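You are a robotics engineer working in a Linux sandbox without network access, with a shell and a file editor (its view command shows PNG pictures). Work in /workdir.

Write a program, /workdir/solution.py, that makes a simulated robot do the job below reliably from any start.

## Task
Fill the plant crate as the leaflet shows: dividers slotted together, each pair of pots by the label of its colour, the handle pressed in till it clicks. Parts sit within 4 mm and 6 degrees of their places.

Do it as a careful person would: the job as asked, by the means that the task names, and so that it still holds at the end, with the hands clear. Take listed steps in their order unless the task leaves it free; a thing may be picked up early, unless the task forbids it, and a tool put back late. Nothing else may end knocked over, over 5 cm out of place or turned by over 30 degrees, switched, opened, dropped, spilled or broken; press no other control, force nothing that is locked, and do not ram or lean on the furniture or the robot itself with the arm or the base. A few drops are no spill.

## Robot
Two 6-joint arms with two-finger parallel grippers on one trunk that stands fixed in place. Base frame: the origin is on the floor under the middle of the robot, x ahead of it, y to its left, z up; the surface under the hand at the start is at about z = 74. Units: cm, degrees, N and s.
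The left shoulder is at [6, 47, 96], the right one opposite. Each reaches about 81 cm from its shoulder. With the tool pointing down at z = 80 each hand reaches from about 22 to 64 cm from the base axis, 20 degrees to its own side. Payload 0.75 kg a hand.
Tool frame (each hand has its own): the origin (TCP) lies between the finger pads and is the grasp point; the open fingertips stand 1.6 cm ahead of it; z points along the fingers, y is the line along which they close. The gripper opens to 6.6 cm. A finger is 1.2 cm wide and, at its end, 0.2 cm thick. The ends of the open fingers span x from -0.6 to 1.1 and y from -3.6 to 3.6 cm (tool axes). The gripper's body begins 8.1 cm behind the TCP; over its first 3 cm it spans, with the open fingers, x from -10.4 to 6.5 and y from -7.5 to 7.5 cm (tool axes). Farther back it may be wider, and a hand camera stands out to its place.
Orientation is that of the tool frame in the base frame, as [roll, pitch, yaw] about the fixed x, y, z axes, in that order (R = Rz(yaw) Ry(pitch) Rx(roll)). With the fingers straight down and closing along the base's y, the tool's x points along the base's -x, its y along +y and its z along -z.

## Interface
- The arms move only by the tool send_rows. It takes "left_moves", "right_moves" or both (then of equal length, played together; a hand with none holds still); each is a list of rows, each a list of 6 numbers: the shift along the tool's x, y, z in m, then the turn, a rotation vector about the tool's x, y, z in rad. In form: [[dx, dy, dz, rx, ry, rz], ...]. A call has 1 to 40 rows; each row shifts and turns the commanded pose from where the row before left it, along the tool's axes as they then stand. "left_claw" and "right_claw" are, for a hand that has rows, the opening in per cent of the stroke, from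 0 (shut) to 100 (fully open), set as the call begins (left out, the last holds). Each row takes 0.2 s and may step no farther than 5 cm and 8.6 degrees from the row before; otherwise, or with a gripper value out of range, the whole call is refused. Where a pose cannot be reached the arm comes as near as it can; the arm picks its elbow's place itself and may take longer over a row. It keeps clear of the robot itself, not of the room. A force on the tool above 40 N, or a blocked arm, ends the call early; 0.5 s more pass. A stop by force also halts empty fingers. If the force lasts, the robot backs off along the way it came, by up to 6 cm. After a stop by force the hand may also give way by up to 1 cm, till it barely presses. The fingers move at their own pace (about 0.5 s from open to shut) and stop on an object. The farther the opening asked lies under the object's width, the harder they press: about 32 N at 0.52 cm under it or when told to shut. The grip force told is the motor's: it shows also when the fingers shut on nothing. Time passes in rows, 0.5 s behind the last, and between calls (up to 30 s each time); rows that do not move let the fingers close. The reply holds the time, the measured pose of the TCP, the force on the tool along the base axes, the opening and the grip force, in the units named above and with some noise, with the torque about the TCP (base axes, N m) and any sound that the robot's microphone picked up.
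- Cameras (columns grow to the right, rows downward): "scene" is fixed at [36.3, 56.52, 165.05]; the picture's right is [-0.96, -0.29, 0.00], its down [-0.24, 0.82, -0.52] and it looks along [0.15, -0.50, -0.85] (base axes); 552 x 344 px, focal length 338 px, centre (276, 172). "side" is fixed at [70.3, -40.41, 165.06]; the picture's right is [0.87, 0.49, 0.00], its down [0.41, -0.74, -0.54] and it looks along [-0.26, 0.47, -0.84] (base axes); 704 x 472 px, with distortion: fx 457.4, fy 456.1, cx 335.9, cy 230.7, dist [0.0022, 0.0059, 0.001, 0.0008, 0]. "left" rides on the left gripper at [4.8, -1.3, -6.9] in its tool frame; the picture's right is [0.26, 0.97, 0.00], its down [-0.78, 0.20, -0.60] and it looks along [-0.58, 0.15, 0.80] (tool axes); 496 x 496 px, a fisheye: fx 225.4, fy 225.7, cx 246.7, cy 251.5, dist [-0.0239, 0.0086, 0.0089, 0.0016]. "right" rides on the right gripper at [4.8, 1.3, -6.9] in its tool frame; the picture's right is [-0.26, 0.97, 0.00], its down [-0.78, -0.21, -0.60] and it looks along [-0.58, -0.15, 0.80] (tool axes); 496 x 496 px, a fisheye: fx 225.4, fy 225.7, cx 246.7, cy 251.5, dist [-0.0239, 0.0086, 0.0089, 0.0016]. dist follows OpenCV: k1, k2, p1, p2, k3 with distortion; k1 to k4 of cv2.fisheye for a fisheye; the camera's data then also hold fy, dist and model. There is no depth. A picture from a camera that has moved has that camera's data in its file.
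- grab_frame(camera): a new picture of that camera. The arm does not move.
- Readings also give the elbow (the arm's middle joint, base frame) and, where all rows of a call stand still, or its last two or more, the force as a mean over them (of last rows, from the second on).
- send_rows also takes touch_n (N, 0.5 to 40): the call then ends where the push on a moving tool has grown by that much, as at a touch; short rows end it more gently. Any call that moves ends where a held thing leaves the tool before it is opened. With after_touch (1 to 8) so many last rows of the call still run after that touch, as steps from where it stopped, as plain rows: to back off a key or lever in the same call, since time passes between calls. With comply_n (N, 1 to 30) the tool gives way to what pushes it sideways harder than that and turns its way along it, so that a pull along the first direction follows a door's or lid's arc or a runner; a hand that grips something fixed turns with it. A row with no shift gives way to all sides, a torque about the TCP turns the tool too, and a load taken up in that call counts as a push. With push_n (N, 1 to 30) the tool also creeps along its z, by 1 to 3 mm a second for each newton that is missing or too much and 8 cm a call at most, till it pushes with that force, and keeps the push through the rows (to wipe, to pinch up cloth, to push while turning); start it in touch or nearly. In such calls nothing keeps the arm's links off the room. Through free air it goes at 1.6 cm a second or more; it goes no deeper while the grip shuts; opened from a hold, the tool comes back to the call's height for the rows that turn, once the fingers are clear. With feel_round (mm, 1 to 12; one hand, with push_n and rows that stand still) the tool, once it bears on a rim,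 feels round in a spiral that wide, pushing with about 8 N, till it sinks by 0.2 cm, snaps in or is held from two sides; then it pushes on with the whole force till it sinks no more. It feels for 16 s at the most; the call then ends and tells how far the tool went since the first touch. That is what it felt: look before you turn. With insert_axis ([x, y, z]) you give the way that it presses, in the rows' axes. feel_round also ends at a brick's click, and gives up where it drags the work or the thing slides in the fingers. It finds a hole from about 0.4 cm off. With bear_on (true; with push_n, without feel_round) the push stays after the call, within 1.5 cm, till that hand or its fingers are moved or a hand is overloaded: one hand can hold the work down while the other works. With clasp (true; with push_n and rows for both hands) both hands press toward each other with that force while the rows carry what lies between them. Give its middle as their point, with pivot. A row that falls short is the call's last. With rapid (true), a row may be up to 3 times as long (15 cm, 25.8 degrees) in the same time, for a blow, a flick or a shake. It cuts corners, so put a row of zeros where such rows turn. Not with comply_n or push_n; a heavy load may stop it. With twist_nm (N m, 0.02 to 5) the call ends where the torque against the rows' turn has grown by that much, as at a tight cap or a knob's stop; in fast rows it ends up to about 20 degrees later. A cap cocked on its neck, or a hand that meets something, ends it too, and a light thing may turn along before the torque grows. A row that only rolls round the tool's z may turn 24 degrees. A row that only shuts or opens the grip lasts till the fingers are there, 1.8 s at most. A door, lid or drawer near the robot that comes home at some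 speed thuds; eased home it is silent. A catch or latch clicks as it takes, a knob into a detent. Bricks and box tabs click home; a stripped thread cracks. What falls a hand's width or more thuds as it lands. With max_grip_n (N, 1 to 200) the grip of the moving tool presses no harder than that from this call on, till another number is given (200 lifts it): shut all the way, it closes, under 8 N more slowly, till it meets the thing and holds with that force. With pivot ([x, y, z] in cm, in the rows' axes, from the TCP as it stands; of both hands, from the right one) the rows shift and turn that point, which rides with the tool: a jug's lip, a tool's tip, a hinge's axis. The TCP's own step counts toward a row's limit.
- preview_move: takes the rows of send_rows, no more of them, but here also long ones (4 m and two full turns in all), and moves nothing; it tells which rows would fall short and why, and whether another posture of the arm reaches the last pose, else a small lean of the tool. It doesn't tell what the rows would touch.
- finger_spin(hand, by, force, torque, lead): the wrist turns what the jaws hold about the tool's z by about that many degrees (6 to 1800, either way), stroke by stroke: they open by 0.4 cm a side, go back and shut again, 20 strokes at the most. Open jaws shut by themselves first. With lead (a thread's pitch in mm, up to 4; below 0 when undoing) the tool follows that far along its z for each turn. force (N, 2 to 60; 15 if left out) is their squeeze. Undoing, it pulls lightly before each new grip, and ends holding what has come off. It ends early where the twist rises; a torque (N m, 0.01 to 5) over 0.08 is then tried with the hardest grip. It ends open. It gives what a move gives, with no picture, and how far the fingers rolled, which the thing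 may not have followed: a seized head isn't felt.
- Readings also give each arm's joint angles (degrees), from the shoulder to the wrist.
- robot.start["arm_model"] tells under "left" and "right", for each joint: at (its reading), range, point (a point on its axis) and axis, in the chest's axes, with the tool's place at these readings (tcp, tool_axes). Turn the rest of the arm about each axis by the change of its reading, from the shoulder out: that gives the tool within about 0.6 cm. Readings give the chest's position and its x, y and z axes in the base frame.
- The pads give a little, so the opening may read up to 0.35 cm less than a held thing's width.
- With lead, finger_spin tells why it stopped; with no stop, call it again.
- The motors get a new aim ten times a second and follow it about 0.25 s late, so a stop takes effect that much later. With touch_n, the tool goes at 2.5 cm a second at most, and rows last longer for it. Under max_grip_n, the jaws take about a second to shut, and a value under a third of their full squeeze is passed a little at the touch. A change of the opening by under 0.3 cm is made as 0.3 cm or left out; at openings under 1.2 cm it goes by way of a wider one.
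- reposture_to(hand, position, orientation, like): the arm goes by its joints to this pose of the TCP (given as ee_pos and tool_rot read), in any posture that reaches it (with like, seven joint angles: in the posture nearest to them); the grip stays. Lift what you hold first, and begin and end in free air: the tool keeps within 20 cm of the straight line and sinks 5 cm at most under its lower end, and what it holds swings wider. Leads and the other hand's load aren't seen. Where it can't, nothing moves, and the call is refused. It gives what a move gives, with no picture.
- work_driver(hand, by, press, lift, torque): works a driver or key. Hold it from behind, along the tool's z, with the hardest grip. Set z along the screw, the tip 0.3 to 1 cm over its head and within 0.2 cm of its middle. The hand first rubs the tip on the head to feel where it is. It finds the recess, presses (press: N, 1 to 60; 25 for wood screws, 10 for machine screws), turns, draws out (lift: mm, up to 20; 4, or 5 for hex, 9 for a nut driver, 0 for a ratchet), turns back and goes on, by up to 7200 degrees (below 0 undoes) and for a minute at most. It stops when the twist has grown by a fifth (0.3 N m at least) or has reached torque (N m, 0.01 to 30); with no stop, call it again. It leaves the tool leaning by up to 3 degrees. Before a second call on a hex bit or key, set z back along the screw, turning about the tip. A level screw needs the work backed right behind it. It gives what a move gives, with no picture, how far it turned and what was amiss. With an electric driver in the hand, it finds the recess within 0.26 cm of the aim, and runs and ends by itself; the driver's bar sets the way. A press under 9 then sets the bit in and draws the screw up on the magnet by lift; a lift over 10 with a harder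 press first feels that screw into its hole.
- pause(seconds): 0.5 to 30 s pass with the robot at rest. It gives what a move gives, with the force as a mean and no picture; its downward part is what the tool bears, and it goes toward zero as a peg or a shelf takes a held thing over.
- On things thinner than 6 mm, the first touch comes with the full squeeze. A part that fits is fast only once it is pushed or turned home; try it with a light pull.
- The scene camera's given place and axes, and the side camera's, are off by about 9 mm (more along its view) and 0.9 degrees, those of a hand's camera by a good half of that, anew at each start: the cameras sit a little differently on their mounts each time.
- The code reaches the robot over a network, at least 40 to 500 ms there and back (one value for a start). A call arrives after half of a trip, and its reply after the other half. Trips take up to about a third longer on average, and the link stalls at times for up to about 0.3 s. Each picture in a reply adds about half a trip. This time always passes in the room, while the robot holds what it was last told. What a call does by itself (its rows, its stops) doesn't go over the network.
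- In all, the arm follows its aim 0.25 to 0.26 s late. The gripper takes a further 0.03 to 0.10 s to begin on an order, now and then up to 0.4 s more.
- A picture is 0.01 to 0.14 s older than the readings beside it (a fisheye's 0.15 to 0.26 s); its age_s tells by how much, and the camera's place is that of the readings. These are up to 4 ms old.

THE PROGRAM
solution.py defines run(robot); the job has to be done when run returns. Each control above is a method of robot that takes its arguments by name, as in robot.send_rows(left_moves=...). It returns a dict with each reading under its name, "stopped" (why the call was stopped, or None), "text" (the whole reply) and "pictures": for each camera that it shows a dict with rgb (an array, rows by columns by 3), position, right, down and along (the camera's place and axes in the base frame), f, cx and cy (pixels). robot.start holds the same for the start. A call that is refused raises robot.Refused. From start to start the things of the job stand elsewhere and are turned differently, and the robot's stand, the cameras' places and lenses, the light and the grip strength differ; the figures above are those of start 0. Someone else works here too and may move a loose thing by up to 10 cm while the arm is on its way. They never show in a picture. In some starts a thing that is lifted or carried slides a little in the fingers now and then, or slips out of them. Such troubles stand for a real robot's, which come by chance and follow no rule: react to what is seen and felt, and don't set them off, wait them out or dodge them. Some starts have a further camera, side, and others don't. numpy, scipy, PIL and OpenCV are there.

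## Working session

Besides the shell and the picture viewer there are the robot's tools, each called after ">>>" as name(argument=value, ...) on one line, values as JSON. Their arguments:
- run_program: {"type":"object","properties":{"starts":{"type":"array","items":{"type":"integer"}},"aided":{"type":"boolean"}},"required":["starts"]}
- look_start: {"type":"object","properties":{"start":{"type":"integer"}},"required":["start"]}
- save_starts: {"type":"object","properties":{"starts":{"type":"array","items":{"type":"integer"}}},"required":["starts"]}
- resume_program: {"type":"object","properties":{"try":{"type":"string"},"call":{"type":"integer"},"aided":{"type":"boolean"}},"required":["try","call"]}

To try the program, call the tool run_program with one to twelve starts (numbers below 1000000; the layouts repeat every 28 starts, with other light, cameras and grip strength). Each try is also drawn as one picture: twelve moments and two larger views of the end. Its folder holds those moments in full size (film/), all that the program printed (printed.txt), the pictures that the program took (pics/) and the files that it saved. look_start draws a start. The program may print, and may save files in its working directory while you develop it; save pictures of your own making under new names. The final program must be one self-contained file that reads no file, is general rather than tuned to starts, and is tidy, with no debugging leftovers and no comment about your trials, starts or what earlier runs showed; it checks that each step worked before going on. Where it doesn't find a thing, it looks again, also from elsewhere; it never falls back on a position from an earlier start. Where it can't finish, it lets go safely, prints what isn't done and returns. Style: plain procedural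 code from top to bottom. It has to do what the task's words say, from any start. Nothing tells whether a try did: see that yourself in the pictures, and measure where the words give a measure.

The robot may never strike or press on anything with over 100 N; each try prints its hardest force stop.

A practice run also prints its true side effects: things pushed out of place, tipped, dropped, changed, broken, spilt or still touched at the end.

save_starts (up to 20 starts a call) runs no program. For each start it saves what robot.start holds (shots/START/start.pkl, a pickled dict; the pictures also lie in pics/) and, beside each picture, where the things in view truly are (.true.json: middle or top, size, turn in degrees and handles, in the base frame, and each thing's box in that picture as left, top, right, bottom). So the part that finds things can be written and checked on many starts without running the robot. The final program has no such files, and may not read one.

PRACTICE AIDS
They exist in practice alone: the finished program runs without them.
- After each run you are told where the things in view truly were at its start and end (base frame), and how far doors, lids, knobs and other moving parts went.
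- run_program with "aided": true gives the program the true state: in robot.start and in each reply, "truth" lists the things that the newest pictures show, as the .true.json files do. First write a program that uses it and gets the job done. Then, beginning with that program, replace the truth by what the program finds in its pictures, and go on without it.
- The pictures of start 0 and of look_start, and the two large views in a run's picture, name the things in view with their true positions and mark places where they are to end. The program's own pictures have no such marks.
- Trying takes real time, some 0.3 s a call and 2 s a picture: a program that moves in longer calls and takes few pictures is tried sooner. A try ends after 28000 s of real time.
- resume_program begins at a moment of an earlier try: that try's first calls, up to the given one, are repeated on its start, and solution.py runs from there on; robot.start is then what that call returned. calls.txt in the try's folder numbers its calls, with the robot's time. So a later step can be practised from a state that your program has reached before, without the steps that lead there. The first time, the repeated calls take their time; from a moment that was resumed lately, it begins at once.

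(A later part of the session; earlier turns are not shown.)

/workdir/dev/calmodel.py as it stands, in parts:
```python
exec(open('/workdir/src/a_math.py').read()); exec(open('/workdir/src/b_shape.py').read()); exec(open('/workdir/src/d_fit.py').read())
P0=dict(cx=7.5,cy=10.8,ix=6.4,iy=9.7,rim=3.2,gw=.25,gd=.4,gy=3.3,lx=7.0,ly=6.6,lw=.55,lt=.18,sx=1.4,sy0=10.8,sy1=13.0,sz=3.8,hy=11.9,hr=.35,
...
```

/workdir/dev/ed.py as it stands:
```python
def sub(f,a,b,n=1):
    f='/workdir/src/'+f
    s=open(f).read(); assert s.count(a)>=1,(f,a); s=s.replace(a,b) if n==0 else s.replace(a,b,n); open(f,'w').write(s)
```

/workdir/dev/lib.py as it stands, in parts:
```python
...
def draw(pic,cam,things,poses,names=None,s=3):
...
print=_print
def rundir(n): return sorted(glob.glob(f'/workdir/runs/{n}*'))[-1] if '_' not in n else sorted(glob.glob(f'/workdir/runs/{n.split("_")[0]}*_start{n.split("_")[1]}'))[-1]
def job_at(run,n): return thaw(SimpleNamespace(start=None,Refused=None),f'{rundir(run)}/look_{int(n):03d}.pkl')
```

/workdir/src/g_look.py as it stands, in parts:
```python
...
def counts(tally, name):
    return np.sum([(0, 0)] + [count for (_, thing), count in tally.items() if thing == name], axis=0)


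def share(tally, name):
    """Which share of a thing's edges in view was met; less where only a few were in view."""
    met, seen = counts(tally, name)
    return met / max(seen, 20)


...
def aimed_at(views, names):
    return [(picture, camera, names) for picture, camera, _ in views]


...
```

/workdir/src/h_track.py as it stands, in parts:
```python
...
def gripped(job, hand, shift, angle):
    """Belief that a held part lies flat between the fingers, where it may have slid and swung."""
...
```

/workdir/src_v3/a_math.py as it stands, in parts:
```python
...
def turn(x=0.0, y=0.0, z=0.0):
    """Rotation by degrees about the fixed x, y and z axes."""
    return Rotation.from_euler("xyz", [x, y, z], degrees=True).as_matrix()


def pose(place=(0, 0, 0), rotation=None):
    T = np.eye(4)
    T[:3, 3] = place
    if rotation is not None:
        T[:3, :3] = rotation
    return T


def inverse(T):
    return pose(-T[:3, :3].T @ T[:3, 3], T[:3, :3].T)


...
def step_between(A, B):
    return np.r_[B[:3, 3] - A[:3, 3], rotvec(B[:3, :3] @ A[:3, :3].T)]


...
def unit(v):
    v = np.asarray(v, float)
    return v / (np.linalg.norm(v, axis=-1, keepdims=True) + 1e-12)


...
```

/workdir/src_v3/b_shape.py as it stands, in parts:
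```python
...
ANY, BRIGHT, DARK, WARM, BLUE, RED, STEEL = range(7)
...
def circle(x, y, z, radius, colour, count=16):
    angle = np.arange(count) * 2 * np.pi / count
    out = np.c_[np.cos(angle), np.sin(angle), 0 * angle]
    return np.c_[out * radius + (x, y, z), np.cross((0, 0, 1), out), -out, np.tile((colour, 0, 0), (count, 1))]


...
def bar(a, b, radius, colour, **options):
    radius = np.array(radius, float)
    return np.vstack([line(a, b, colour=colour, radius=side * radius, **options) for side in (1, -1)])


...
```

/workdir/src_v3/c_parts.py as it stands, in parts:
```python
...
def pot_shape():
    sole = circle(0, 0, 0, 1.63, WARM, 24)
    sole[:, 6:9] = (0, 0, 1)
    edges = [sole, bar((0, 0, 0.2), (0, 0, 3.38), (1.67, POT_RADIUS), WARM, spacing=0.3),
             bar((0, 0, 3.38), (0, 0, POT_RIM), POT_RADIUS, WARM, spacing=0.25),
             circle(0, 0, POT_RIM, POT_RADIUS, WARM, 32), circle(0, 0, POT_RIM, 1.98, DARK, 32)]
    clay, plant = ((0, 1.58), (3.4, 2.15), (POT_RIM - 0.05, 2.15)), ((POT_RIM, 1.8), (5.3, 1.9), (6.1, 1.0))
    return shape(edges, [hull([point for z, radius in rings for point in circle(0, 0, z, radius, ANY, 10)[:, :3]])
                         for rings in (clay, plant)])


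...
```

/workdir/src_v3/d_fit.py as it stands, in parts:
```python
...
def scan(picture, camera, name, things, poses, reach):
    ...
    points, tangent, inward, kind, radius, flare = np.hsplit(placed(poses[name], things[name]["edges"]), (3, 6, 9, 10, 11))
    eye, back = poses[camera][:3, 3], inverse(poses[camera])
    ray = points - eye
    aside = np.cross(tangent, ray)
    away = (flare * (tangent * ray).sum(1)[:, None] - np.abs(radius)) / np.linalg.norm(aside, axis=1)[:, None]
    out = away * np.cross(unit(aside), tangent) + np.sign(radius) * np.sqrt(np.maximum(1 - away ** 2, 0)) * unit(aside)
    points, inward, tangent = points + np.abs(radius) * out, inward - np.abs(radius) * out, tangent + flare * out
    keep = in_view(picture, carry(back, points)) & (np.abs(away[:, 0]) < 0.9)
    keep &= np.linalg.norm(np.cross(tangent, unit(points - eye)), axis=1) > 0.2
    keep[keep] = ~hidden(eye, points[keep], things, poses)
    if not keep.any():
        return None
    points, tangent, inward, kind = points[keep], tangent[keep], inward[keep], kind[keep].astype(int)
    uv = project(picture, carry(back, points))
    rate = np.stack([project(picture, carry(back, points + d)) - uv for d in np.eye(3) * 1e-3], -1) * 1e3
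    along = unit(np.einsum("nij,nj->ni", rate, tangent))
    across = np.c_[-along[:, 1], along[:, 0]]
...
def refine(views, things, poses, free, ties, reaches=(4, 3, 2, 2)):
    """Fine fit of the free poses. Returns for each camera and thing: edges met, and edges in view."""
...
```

View /workdir/dev/m1.png

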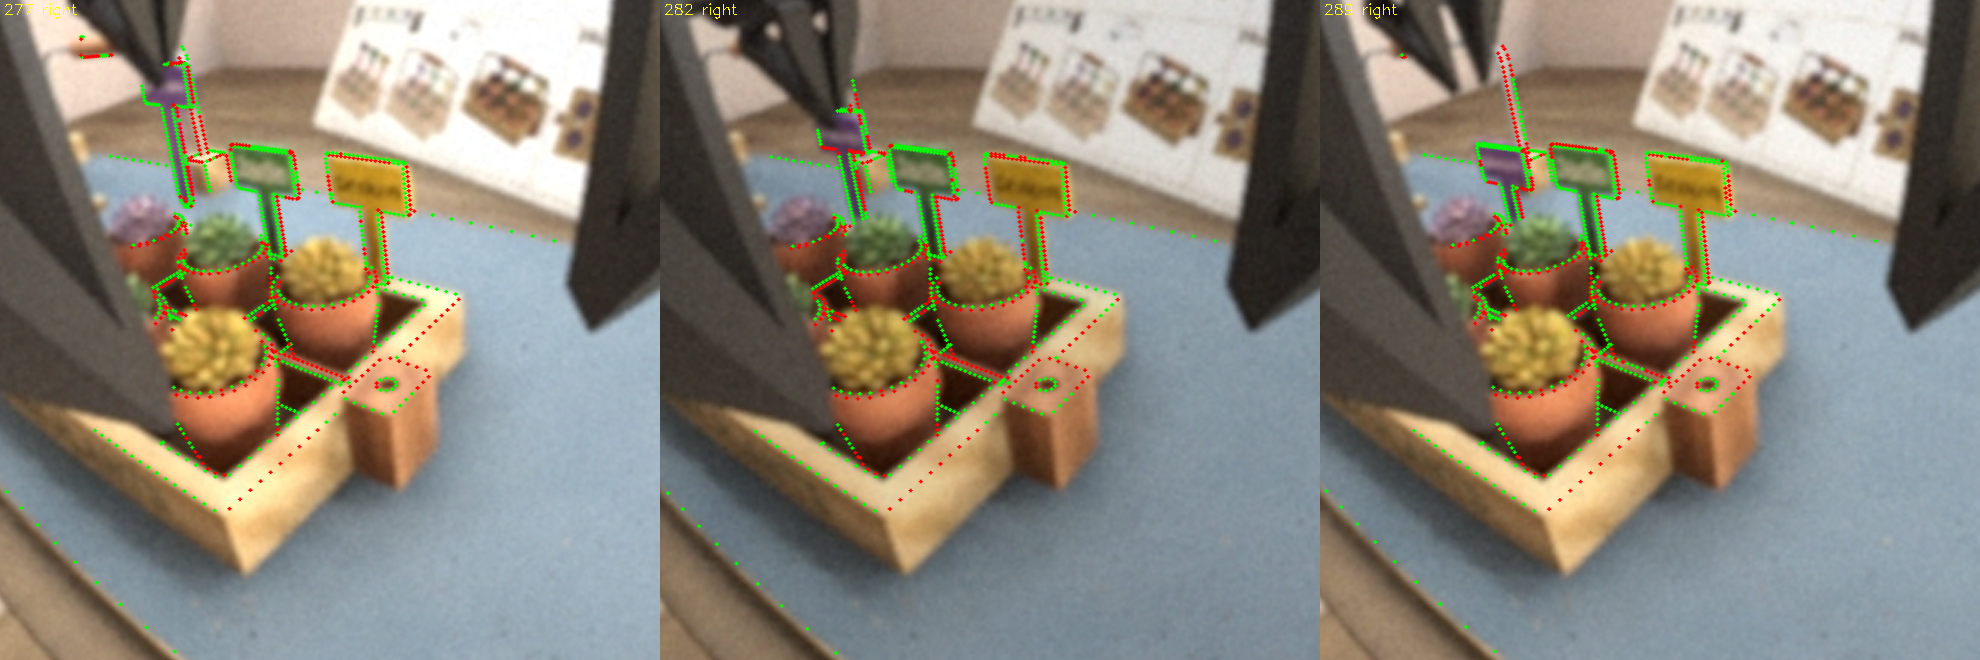

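```bash
cd /workdir/dev; cat > t_held2.py <<'E'
from lib import *
import sys
run=sys.argv[1]
for n in sys.argv[2:]:
    job=job_at(run,n); hand=[h for h in job.hands if h.holds][0]; name=hand.holds
    tool=job.poses[hand.name]@inverse(hand.mount); g0=hand.grip; res=[]
    for dz in np.arange(-.2,1.0,.15):
        for dx in (-.4,-.2,0,.2,.4):
          for a in (-4,0,4):
            hand.grip=pose((dx,0,dz),turn(y=a))@g0; job.poses[name]=tool@hand.grip
            t=refine(aimed_at(job.views,[name]),job.things,job.poses,[name],[gripped(job,hand,0.15,1.5)],(4,3,2))
            g=inverse(tool)@job.poses[name]
            res.append((share(t,name),counts(t,name),(inverse(g)[:3,3]-inverse(g0)[:3,3])*10,(step_between(g0,g)*MM)[3:],job.poses[name]))
    res.sort(key=lambda r:-r[0]); print(n)
    for r in res[:6]: print('  ',round(r[0],2),*r[1:4])
    job.poses[name]=res[0][4]; p,c,_=job.views[0]
    cv2.imwrite('m1.png',np.hstack([draw(p,c,job.things,job.poses,[name],s=6)[::-1,::-1][250*6:380*6,190*6:290*6],cv2.resize(p['rgb'][:,:,::-1],None,fx=6,fy=6,interpolation=cv2.INTER_CUBIC)[::-1,::-1][250*6:380*6,190*6:290*6]]))
E
python3 t_held2.py 032_15 277 279
```

```text
277
   0.75 [193 258] [-0.2   0.37  0.64] [-0.28  0.33  0.05]
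   0.75 [191 256] [-0.14 -0.04  0.2 ] [-0.32  0.09  0.03]
   0.75 [191 256] [-0.23  0.38  0.41] [-0.26  0.2   0.06]
   0.74 [190 256] [-0.16  0.07  0.37] [-0.31  0.15  0.03]
   0.74 [190 256] [-0.24  0.47  0.65] [-0.25  0.37  0.06]
   0.74 [193 261] [-0.16 -0.76  0.48] [-0.3  -0.94 -0.  ]
279
   0.8 [ 87 109] [-0.3   2.23  7.51] [-0.33  1.71  0.06]
   0.8 [ 87 109] [-0.23  1.86  7.3 ] [-0.35  1.54  0.05]
   0.78 [ 87 111] [-0.1   1.28  6.47] [-0.34  1.45  0.01]
   0.77 [ 86 111] [-0.05  1.06  5.96] [-0.33  1.5  -0.  ]
   0.77 [ 86 111] [-0.01  0.63  5.59] [-0.32  1.34 -0.02]
   0.77 [ 85 111] [0.03 0.1  5.21] [-0.29  1.13 -0.03]
```

View /workdir/dev/m1.png

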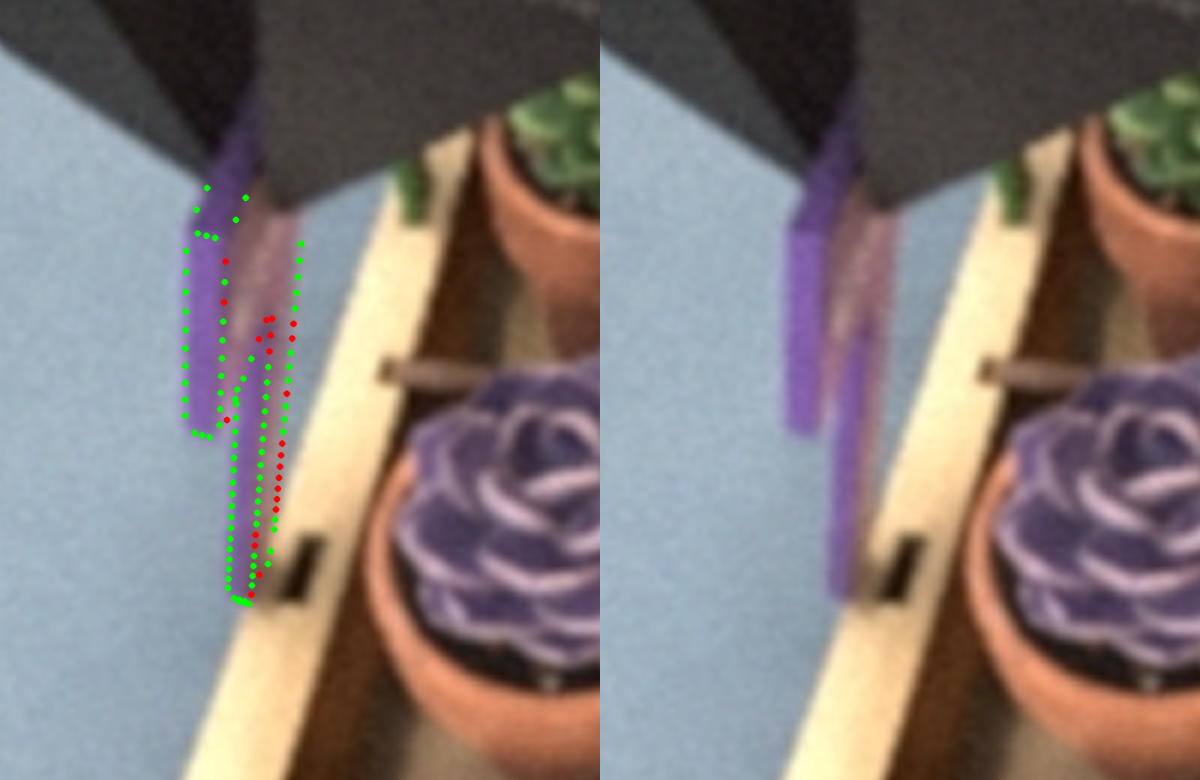

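```bash
cd /workdir/dev; cat > t_pots.py <<'E'
# refit held / known pots in recorded looks: shares
from lib import *
import sys
out={}
for run in sys.argv[1:]:
    for f in sorted(glob.glob(rundir(run)+'/look_*.pkl')):
        job=job_at(run,f[-7:-4])
        for h in job.hands:
            if h.holds in job.pots and any(c==h.name for _,c,_ in job.views):
                t=refine(aimed_at(job.views,[h.holds]),job.things,job.poses,[h.holds],[gripped(job,h,0.15,1.5)],(3,2))
                low=job.poses[h.holds][2,3]-job.poses['board'][2,3]
                out.setdefault('pick' if low<.3 else 'cell' if low<2 else 'high',[]).append(share(t,h.holds))
for k,v in out.items(): print(k,len(v),np.percentile(v,[0,10,50,90]))
E
python3 t_pots.py 032_7 032_8 032_10 032_13
python3 - <<'E'
from ed import sub
sub('c_parts.py','''    sole = circle(0, 0, 0, 1.63, WARM, 24)
    sole[:, 6:9] = (0, 0, 1)
    edges = [sole, bar(''','''    sole, foot = circle(0, 0, 0, 1.63, WARM, 24), circle(0, 0, 0, 1.63, WARM, 24)
    foot[:, 6:9] = (0, 0, 1)
    edges = [sole, foot, bar(''')
sub('d_fit.py','''    keep &= np.linalg.norm(np.cross(tangent''','''    keep &= (kind[:, 0] != WARM) | ((unit(inward) * unit(ray)).sum(1) < 0.15)
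    keep &= np.linalg.norm(np.cross(tangent''')
E
python3 t_pots.py 032_7 032_8 032_10 032_13; python3 show.py 032_8 143:r:150,200,350,420 146:r:150,200,350,420 157:r:150,200,350,420 167:r:150,200,350,420 -s 2.4 -c 4; cp m1.png m2.png; python3 show.py 032_6 166:r:150,200,350,420 172:r:150,200,350,420 174:r:150,200,350,420 189:r:150,200,350,420 -s 2.4 -c 4; python3 -c "
import cv2,numpy as np
cv2.imwrite('m1.png',np.vstack([cv2.imread('m2.png'),cv2.imread('m1.png')]))"
```

```text
pick 29 [0.55 0.7  0.76 0.8 ]
cell 36 [0.46 0.52 0.64 0.72]
high 26 [0.49 0.58 0.67 0.74]
pick 29 [0.65 0.72 0.79 0.87]
cell 36 [0.53 0.66 0.73 0.81]
high 26 [0.51 0.61 0.77 0.89]
```

View /workdir/dev/m1.png

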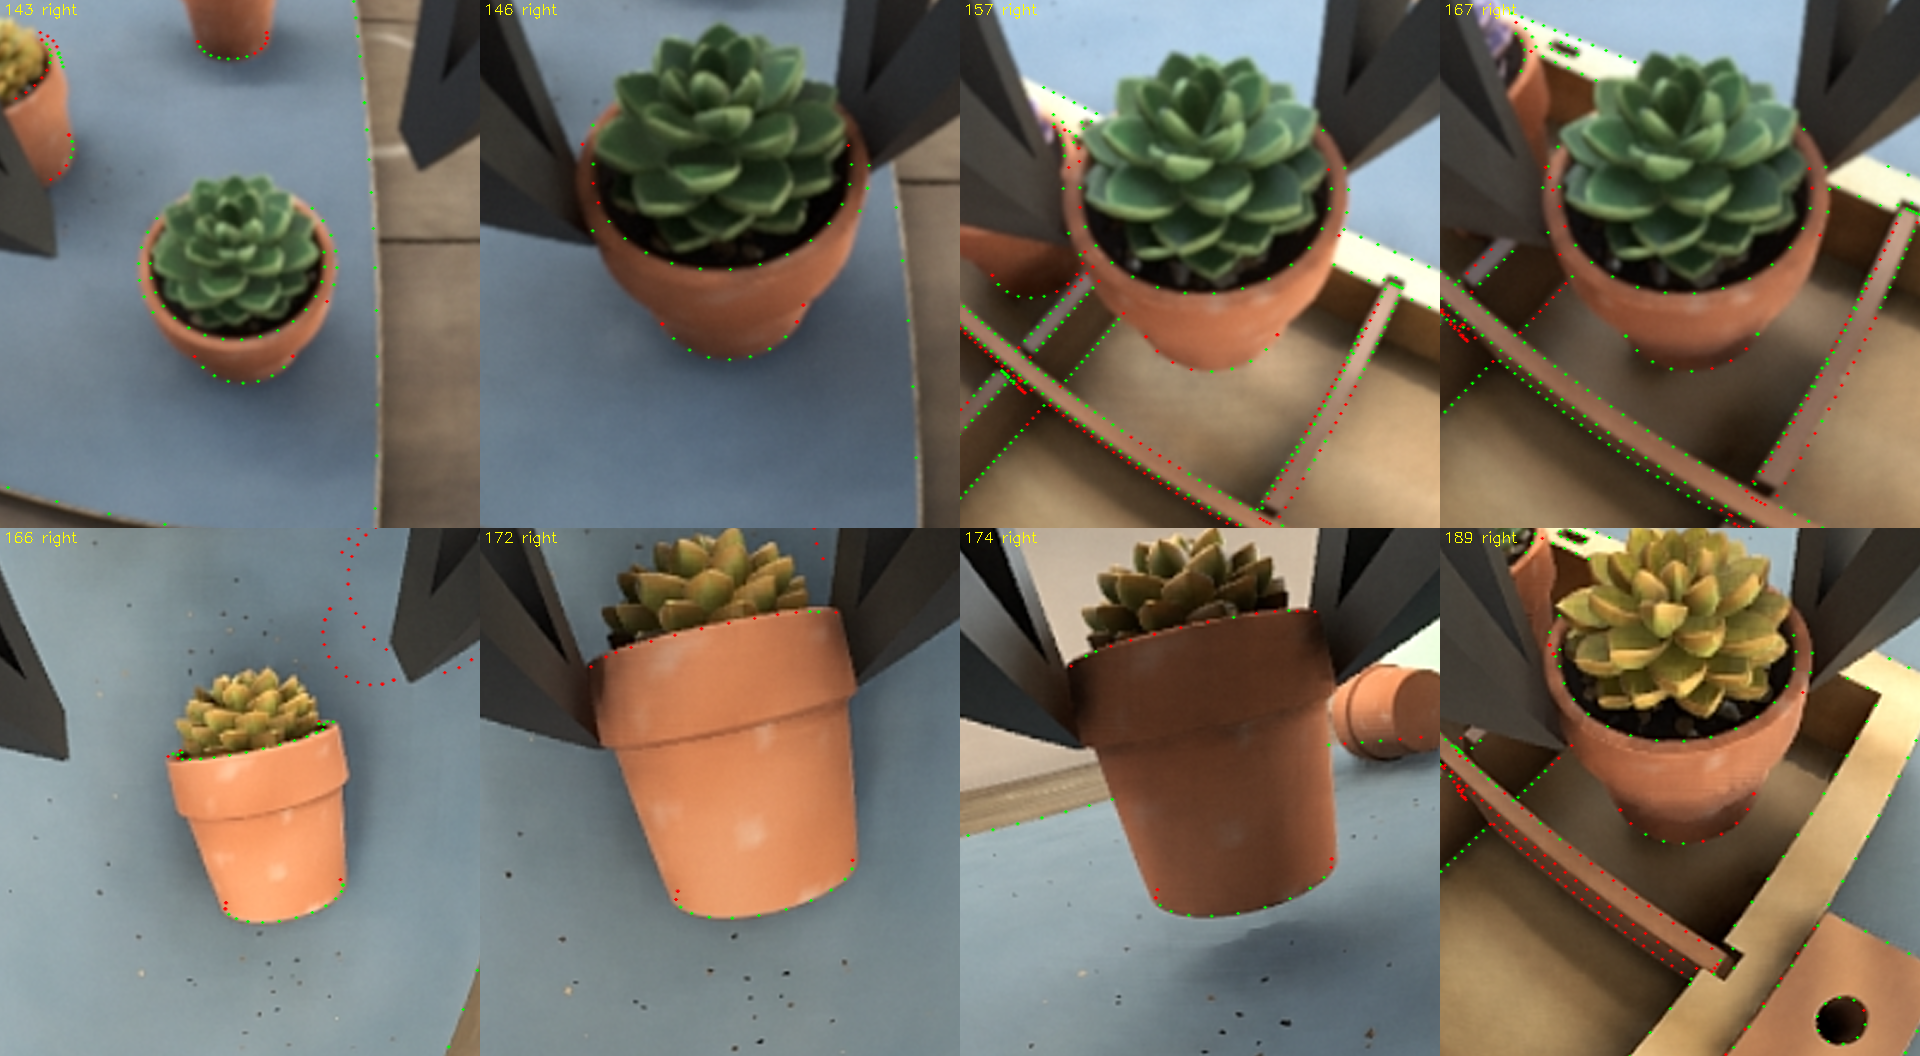

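```bash
cd /workdir; wc -l src/*.py dev/harness.py; cat mk.sh; cat src/a_math.py src/b_shape.py src/c_parts.py
```

```text
   68 src/a_math.py
   77 src/b_shape.py
  120 src/c_parts.py
  197 src/d_fit.py
  214 src/e_arm.py
   50 src/f_find.py
  210 src/g_look.py
  168 src/h_track.py
  168 src/i_handle.py
  417 src/j_task.py
   76 src/k_run.py
   55 dev/harness.py
 1820 total
#!/bin/sh
# mk.sh experiment.py
cd /workdir; cat src/[a-y]_*.py dev/harness.py "$@" > solution.py; python3 -m py_compile solution.py
from functools import lru_cache
from types import SimpleNamespace

import numpy as np
import cv2
from scipy.optimize import linear_sum_assignment
from scipy.spatial import ConvexHull
from scipy.spatial.transform import Rotation
from scipy.ndimage import gaussian_filter1d

# ---------------------------------------------------------------- poses (4 x 4, cm)


def turn(x=0.0, y=0.0, z=0.0):
    """Rotation by degrees about the fixed x, y and z axes."""
    return Rotation.from_euler("xyz", [x, y, z], degrees=True).as_matrix()


def pose(place=(0, 0, 0), rotation=None):
    T = np.eye(4)
    T[:3, 3] = place
    if rotation is not None:
        T[:3, :3] = rotation
    return T


def inverse(T):
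    return pose(-T[:3, :3].T @ T[:3, 3], T[:3, :3].T)


def carry(T, points):
    return np.asarray(points, float) @ T[:3, :3].T + T[:3, 3]


def rotvec(R):
    return Rotation.from_matrix(R).as_rotvec()


def nudge(T, step):
    """T shifted by step[:3] and turned about its own origin by step[3:], in the outer axes."""
    return pose(T[:3, 3] + step[:3], Rotation.from_rotvec(step[3:]).as_matrix() @ T[:3, :3])


def raised(T, height):
    return pose(T[:3, 3] + (0, 0, height), T[:3, :3])


def backed(T, distance):
    """A tool pose drawn back along its fingers."""
    return T @ pose((0, 0, -distance))


def step_between(A, B):
    return np.r_[B[:3, 3] - A[:3, 3], rotvec(B[:3, :3] @ A[:3, :3].T)]


def heading(T):
    return np.degrees(np.arctan2(T[1, 0], T[0, 0]))


def unit(v):
    v = np.asarray(v, float)
    return v / (np.linalg.norm(v, axis=-1, keepdims=True) + 1e-12)


def skew(v):
    return np.array([[0, -v[2], v[1]], [v[2], 0, -v[0]], [-v[1], v[0], 0]])


# ---------------------------------------------------------------- shapes
# A shape has edges, which are looked for in pictures, and convex solids, which hide edges.
# An edge sample is a row: point, tangent, way into the face, kind of colour change on that way, radius, flare.
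# With a radius the sample is the outline of a round bar or cone about that point; its sign tells the side.

ANY, BRIGHT, DARK, WARM, BLUE, RED, STEEL = range(7)


def edge_strength(kind, change):
    """How strongly these changes of colour are of their kinds."""
    red, green, blue = np.moveaxis(change, -1, 0)
    light = 0.6 * red + 0.4 * green
    return np.choose(kind, [0.6 * np.linalg.norm(change, axis=-1), light, -light, 0.9 * (red - blue) + 0.2 * green,
                            1.2 * (blue - red), 1.2 * (red - green), np.hypot(1.2 * (blue - red), 0.1 * light)])


def line(a, b, inward=(0, 0, 0), colour=ANY, radius=0.0, spacing=0.4, margin=0.1):
    a, b = np.array(a, float), np.array(b, float)
    length = np.linalg.norm(b - a)
    count = max(1, int(round(length / spacing)))
    free = max(0.0, 1 - 2 * margin / length)
    share = 0.5 + free * ((np.arange(count) + 0.5) / count - 0.5)
    radius = np.broadcast_to(radius, 2)
    rows = np.tile(np.r_[a, unit(b - a), inward, colour, 0.0, np.diff(np.abs(radius)) / length], (count, 1))
    rows[:, :3] += share[:, None] * (b - a)
    rows[:, 10] = np.interp(share, [0, 1], radius)
    return rows


def outline(corners, normal, colour, closed=True, **options):
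    """Border of a flat face whose corners run anticlockwise about its normal."""
    corners = np.array(corners, float)
    pairs = list(zip(corners, np.roll(corners, -1, axis=0)))
    return np.vstack([line(a, b, np.cross(normal, b - a), colour, **options)
                      for a, b in pairs[:None if closed else -1]])


def rectangle(x0, x1, y0, y1, z, colour, **options):
    return outline([(x0, y0, z), (x1, y0, z), (x1, y1, z), (x0, y1, z)], (0, 0, 1), colour, **options)


def circle(x, y, z, radius, colour, count=16):
    angle = np.arange(count) * 2 * np.pi / count
    out = np.c_[np.cos(angle), np.sin(angle), 0 * angle]
    return np.c_[out * radius + (x, y, z), np.cross((0, 0, 1), out), -out, np.tile((colour, 0, 0), (count, 1))]


def placed(T, edges):
    return np.c_[carry(T, edges[:, :3]), edges[:, 3:6] @ T[:3, :3].T, edges[:, 6:9] @ T[:3, :3].T, edges[:, 9:]]


def bar(a, b, radius, colour, **options):
    radius = np.array(radius, float)
    return np.vstack([line(a, b, colour=colour, radius=side * radius, **options) for side in (1, -1)])


def uprights(x0, x1, y0, y1, z0, z1, **options):
    return np.vstack([line((x, y, z0), (x, y, z1), **options) for x in (x0, x1) for y in (y0, y1)])


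def hull(points):
    """A convex solid: its planes and its corners."""
    points = np.array(points, float)
    return np.unique(ConvexHull(points).equations.round(6), axis=0), points


def box(x0, x1, y0, y1, z0, z1):
    return hull([(x, y, z) for x in (x0, x1) for y in (y0, y1) for z in (z0, z1)])


def shape(edges, solids):
    corners = np.vstack([points for _, points in solids] or [np.zeros(3)])
    middle = (corners.min(0) + corners.max(0)) / 2
    return {"edges": np.vstack(edges or [np.zeros((0, 12))]), "solids": solids, "corners": corners,
            "middle": middle, "size": np.linalg.norm(corners - middle, axis=1).max()}

# ---------------------------------------------------------------- the kit, each part in its own axes
# Board: origin in the middle of its top. Other parts: origin in the middle of their foot.
# x runs across a part, y along it, z up.

BOARD_TOP = 75.2
BOARD_THICKNESS = 1.2
BOARD_BLUE = (120, 145, 175)
RACK_Y = 28.5
RIM = 3.25
FLOOR = 0.6
POT_RIM = 4.43
POT_RADIUS = 2.25
HANDLE_BAR = 12.6
HANDLE_LEG = 11.92
SOCKET_TOP = 3.85
TIP = 1.664
ROWS = {"purple": 6.6, "green": 0.0, "yellow": -6.6}


def board_shape():
    edges, solids = [rectangle(-16, 16, -43, 43, 0, BLUE, spacing=1.5)], []
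    blocks = [(-12, -10, 0, 10.5, 2.2)]
    blocks += [(-4.5, 6.5, y, 0.5, 1.3) for y in (-5, 5)] + [(11.8, 14.2, y, 1.2, 3.05) for y in (-11.9, 11.9)]
    for x0, x1, y, half, top in blocks:
        span = (x0, x1, RACK_Y + y - half, RACK_Y + y + half)
        edges += [rectangle(*span, top, BRIGHT), uprights(*span, 0.3, top)]
        solids.append(box(*span, 0, top))
    return shape(edges, solids)


def crate_shape():
    x, y, groove, deep = 6.41, 9.72, 0.26, 0.4
    half = [(-x, -y)]
    for at in (-3.3, 3.3):
        half += [(-x, at - groove), (-x - deep, at - groove), (-x - deep, at + groove), (-x, at + groove)]
    half += [(-x, y), (-groove, y), (-groove, y + deep), (groove, y + deep), (groove, y)]
    edges = [rectangle(-7.52, 7.52, -10.83, 10.83, RIM, BRIGHT, spacing=0.5),
             outline([(s * a, s * b, RIM) for s in (1, -1) for a, b in half], (0, 0, 1), BRIGHT, spacing=0.5)]
    edges += [rectangle(6.78, 7.16, at - 0.54, at + 0.54, RIM, DARK) for at in ROWS.values()]
    solids = []
    for s in (1, -1):
        socket = (-1.4, 1.4, *sorted((s * 10.84, s * 13.03)))
        edges += [rectangle(*socket, SOCKET_TOP, BRIGHT), circle(0, s * HANDLE_LEG, SOCKET_TOP, 0.36, DARK, 10)]
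        solids += [box(*socket, 0, SOCKET_TOP), box(s * x, s * 7.52, -10.83, 10.83, 0, RIM),
                   box(-7.52, 7.52, s * y, s * 10.83, 0, RIM)]
    return shape(edges, solids)


def plate(corners, thickness, pieces, colour):
    """A flat part from its outline in y and z; pieces are the boxes (y0, y1, z0, z1) that fill it."""
    edges = [outline([(x, y, z) for y, z in corners], (1, 0, 0), colour, spacing=0.25)
             for x in (-thickness / 2, thickness / 2)]
    edges += [line((-thickness / 2, y, z), (thickness / 2, y, z), spacing=0.1, margin=0.05) for y, z in corners]
    return shape(edges, [box(-thickness / 2, thickness / 2, *piece) for piece in pieces])


def divider_shape(half, notches, upward):
    root, mouth = 1.3, 2.6 * upward
    comb = [(at + side * 0.25, z) for at in notches for side, z in ((-1, mouth), (-1, root), (1, root), (1, mouth))]
    corners = [(-half, mouth)] + comb + [(half, mouth), (half, 2.6 - mouth), (-half, 2.6 - mouth)]
    teeth = np.reshape([-half] + [at + side * 0.25 for at in notches for side in (-1, 1)] + [half], (-1, 2))
    return plate(corners, 0.4, [(-half, half, root, 2.6 - mouth)] + [(*tooth, 0, 2.6) for tooth in teeth], ANY)


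def label_shape():
    half = [(0.23, 0), (0.5, 0.55), (0.5, 6.22), (2.1, 6.22), (2.1, 8.6)]
    return plate(half + [(-y, z) for y, z in half[::-1]], 0.29, [(-0.5, 0.5, 0.55, 6.3), (-2.1, 2.1, 6.22, 8.6)], ANY)


def handle_shape():
    edges, ends, solids = [bar((0, -4.3, HANDLE_BAR), (0, 4.3, HANDLE_BAR), 0.99, RED)], [], []
    for s in (1, -1):
        bend = [(0, s * (HANDLE_LEG - 2 + 2 * np.cos(angle)), HANDLE_BAR - 2 + 2 * np.sin(angle))
                for angle in np.linspace(0, np.pi / 2, 5)]
        wire = [(0, s * HANDLE_LEG, 0.2)] + bend + [(0, s * 4.6, HANDLE_BAR)]
        ends.append(placed(pose((0, s * 4.5, HANDLE_BAR), turn(x=90)), circle(0, 0, 0, 0.82, ANY, 12)))
        edges += [bar(a, b, 0.3, STEEL) for a, b in zip(wire, wire[1:])] + [circle(*wire[0][:2], 0.1, 0.25, STEEL, 12)]
        solids.append(hull(np.vstack([circle(*point, 0.29, ANY, 6)[:, :3] for point in wire[:2]])))
    return shape(edges + ends, solids + [hull(np.vstack(ends)[:, :3])])


@lru_cache
def pot_shape():
    sole, foot = circle(0, 0, 0, 1.63, WARM, 24), circle(0, 0, 0, 1.63, WARM, 24)
    foot[:, 6:9] = (0, 0, 1)
    edges = [sole, foot, bar((0, 0, 0.2), (0, 0, 3.38), (1.67, POT_RADIUS), WARM, spacing=0.3),
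             bar((0, 0, 3.38), (0, 0, POT_RIM), POT_RADIUS, WARM, spacing=0.25),
             circle(0, 0, POT_RIM, POT_RADIUS, WARM, 32), circle(0, 0, POT_RIM, 1.98, DARK, 32)]
    clay, plant = ((0, 1.58), (3.4, 2.15), (POT_RIM - 0.05, 2.15)), ((POT_RIM, 1.8), (5.3, 1.9), (6.1, 1.0))
    return shape(edges, [hull([point for z, radius in rings for point in circle(0, 0, z, radius, ANY, 10)[:, :3]])
                         for rings in (clay, plant)])


def finger_edges(gap):
    """The edges of the fingers that their camera sees, in the tool's axes."""
    edges = []
    for s in (1, -1):
        y = s * gap / 2
        edges += [line((0.775, y, TIP), (-0.207, y, TIP), (0, 0, -1), DARK, spacing=0.15, margin=0.15),
                  line((-0.207, y, TIP), (-2.23, y + s * 0.557, -4), (1, 0, 0), DARK, spacing=0.3, margin=0.2),
                  line((0.775, y + s * 0.2, TIP), (1.523, y + s * 1.756, -2), (0, -s, 0), DARK,
                       spacing=0.25, margin=0.2)]
    return shape(edges, [])


def gripper_shape(gap, tool):
    """Solids a little larger than the gripper, whose tool frame is at this pose."""
    slices = ((-0.35, 0.9, 0.35, 1.8), (-1.6, 1.7, 1.9, -2), (-2.4, 2.6, 4.2, -4), (-2.4, 2.6, 4.2, -8.1))
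    pieces = [[(x, s * (gap / 2 + out), z) for x0, x1, thick, z in pair for x in (x0, x1) for out in (-0.05, thick)]
              for s in (1, -1) for pair in (slices[:2], slices[1:])]
    return shape([], [hull(carry(tool, points)) for points in pieces + [box(-10.4, 3, -7.5, 7.5, -14, -7.6)[1]]])



def gripper_points(gap):
    """Points all over the outside of the fingers, the camera and the front of the gripper's body."""
    slices = ((-0.2, 0.8, 0.2, TIP), (-0.8, 1.1, 0.9, 0), (-1.5, 1.5, 1.8, -2), (-2.2, 2.4, 4, -4))
    return np.array([(x, s * (gap / 2 + thick), z) for s in (1, -1) for x0, x1, thick, z in slices for x in (x0, x1)]
                    + [(x, y, -5.5) for x in (3.5, 6.5) for y in (-3, 0, 3)]
                    + [(x, y, -8.1) for x in np.linspace(-10.4, 6.5, 7) for y in np.linspace(-7.5, 7.5, 7)])
```

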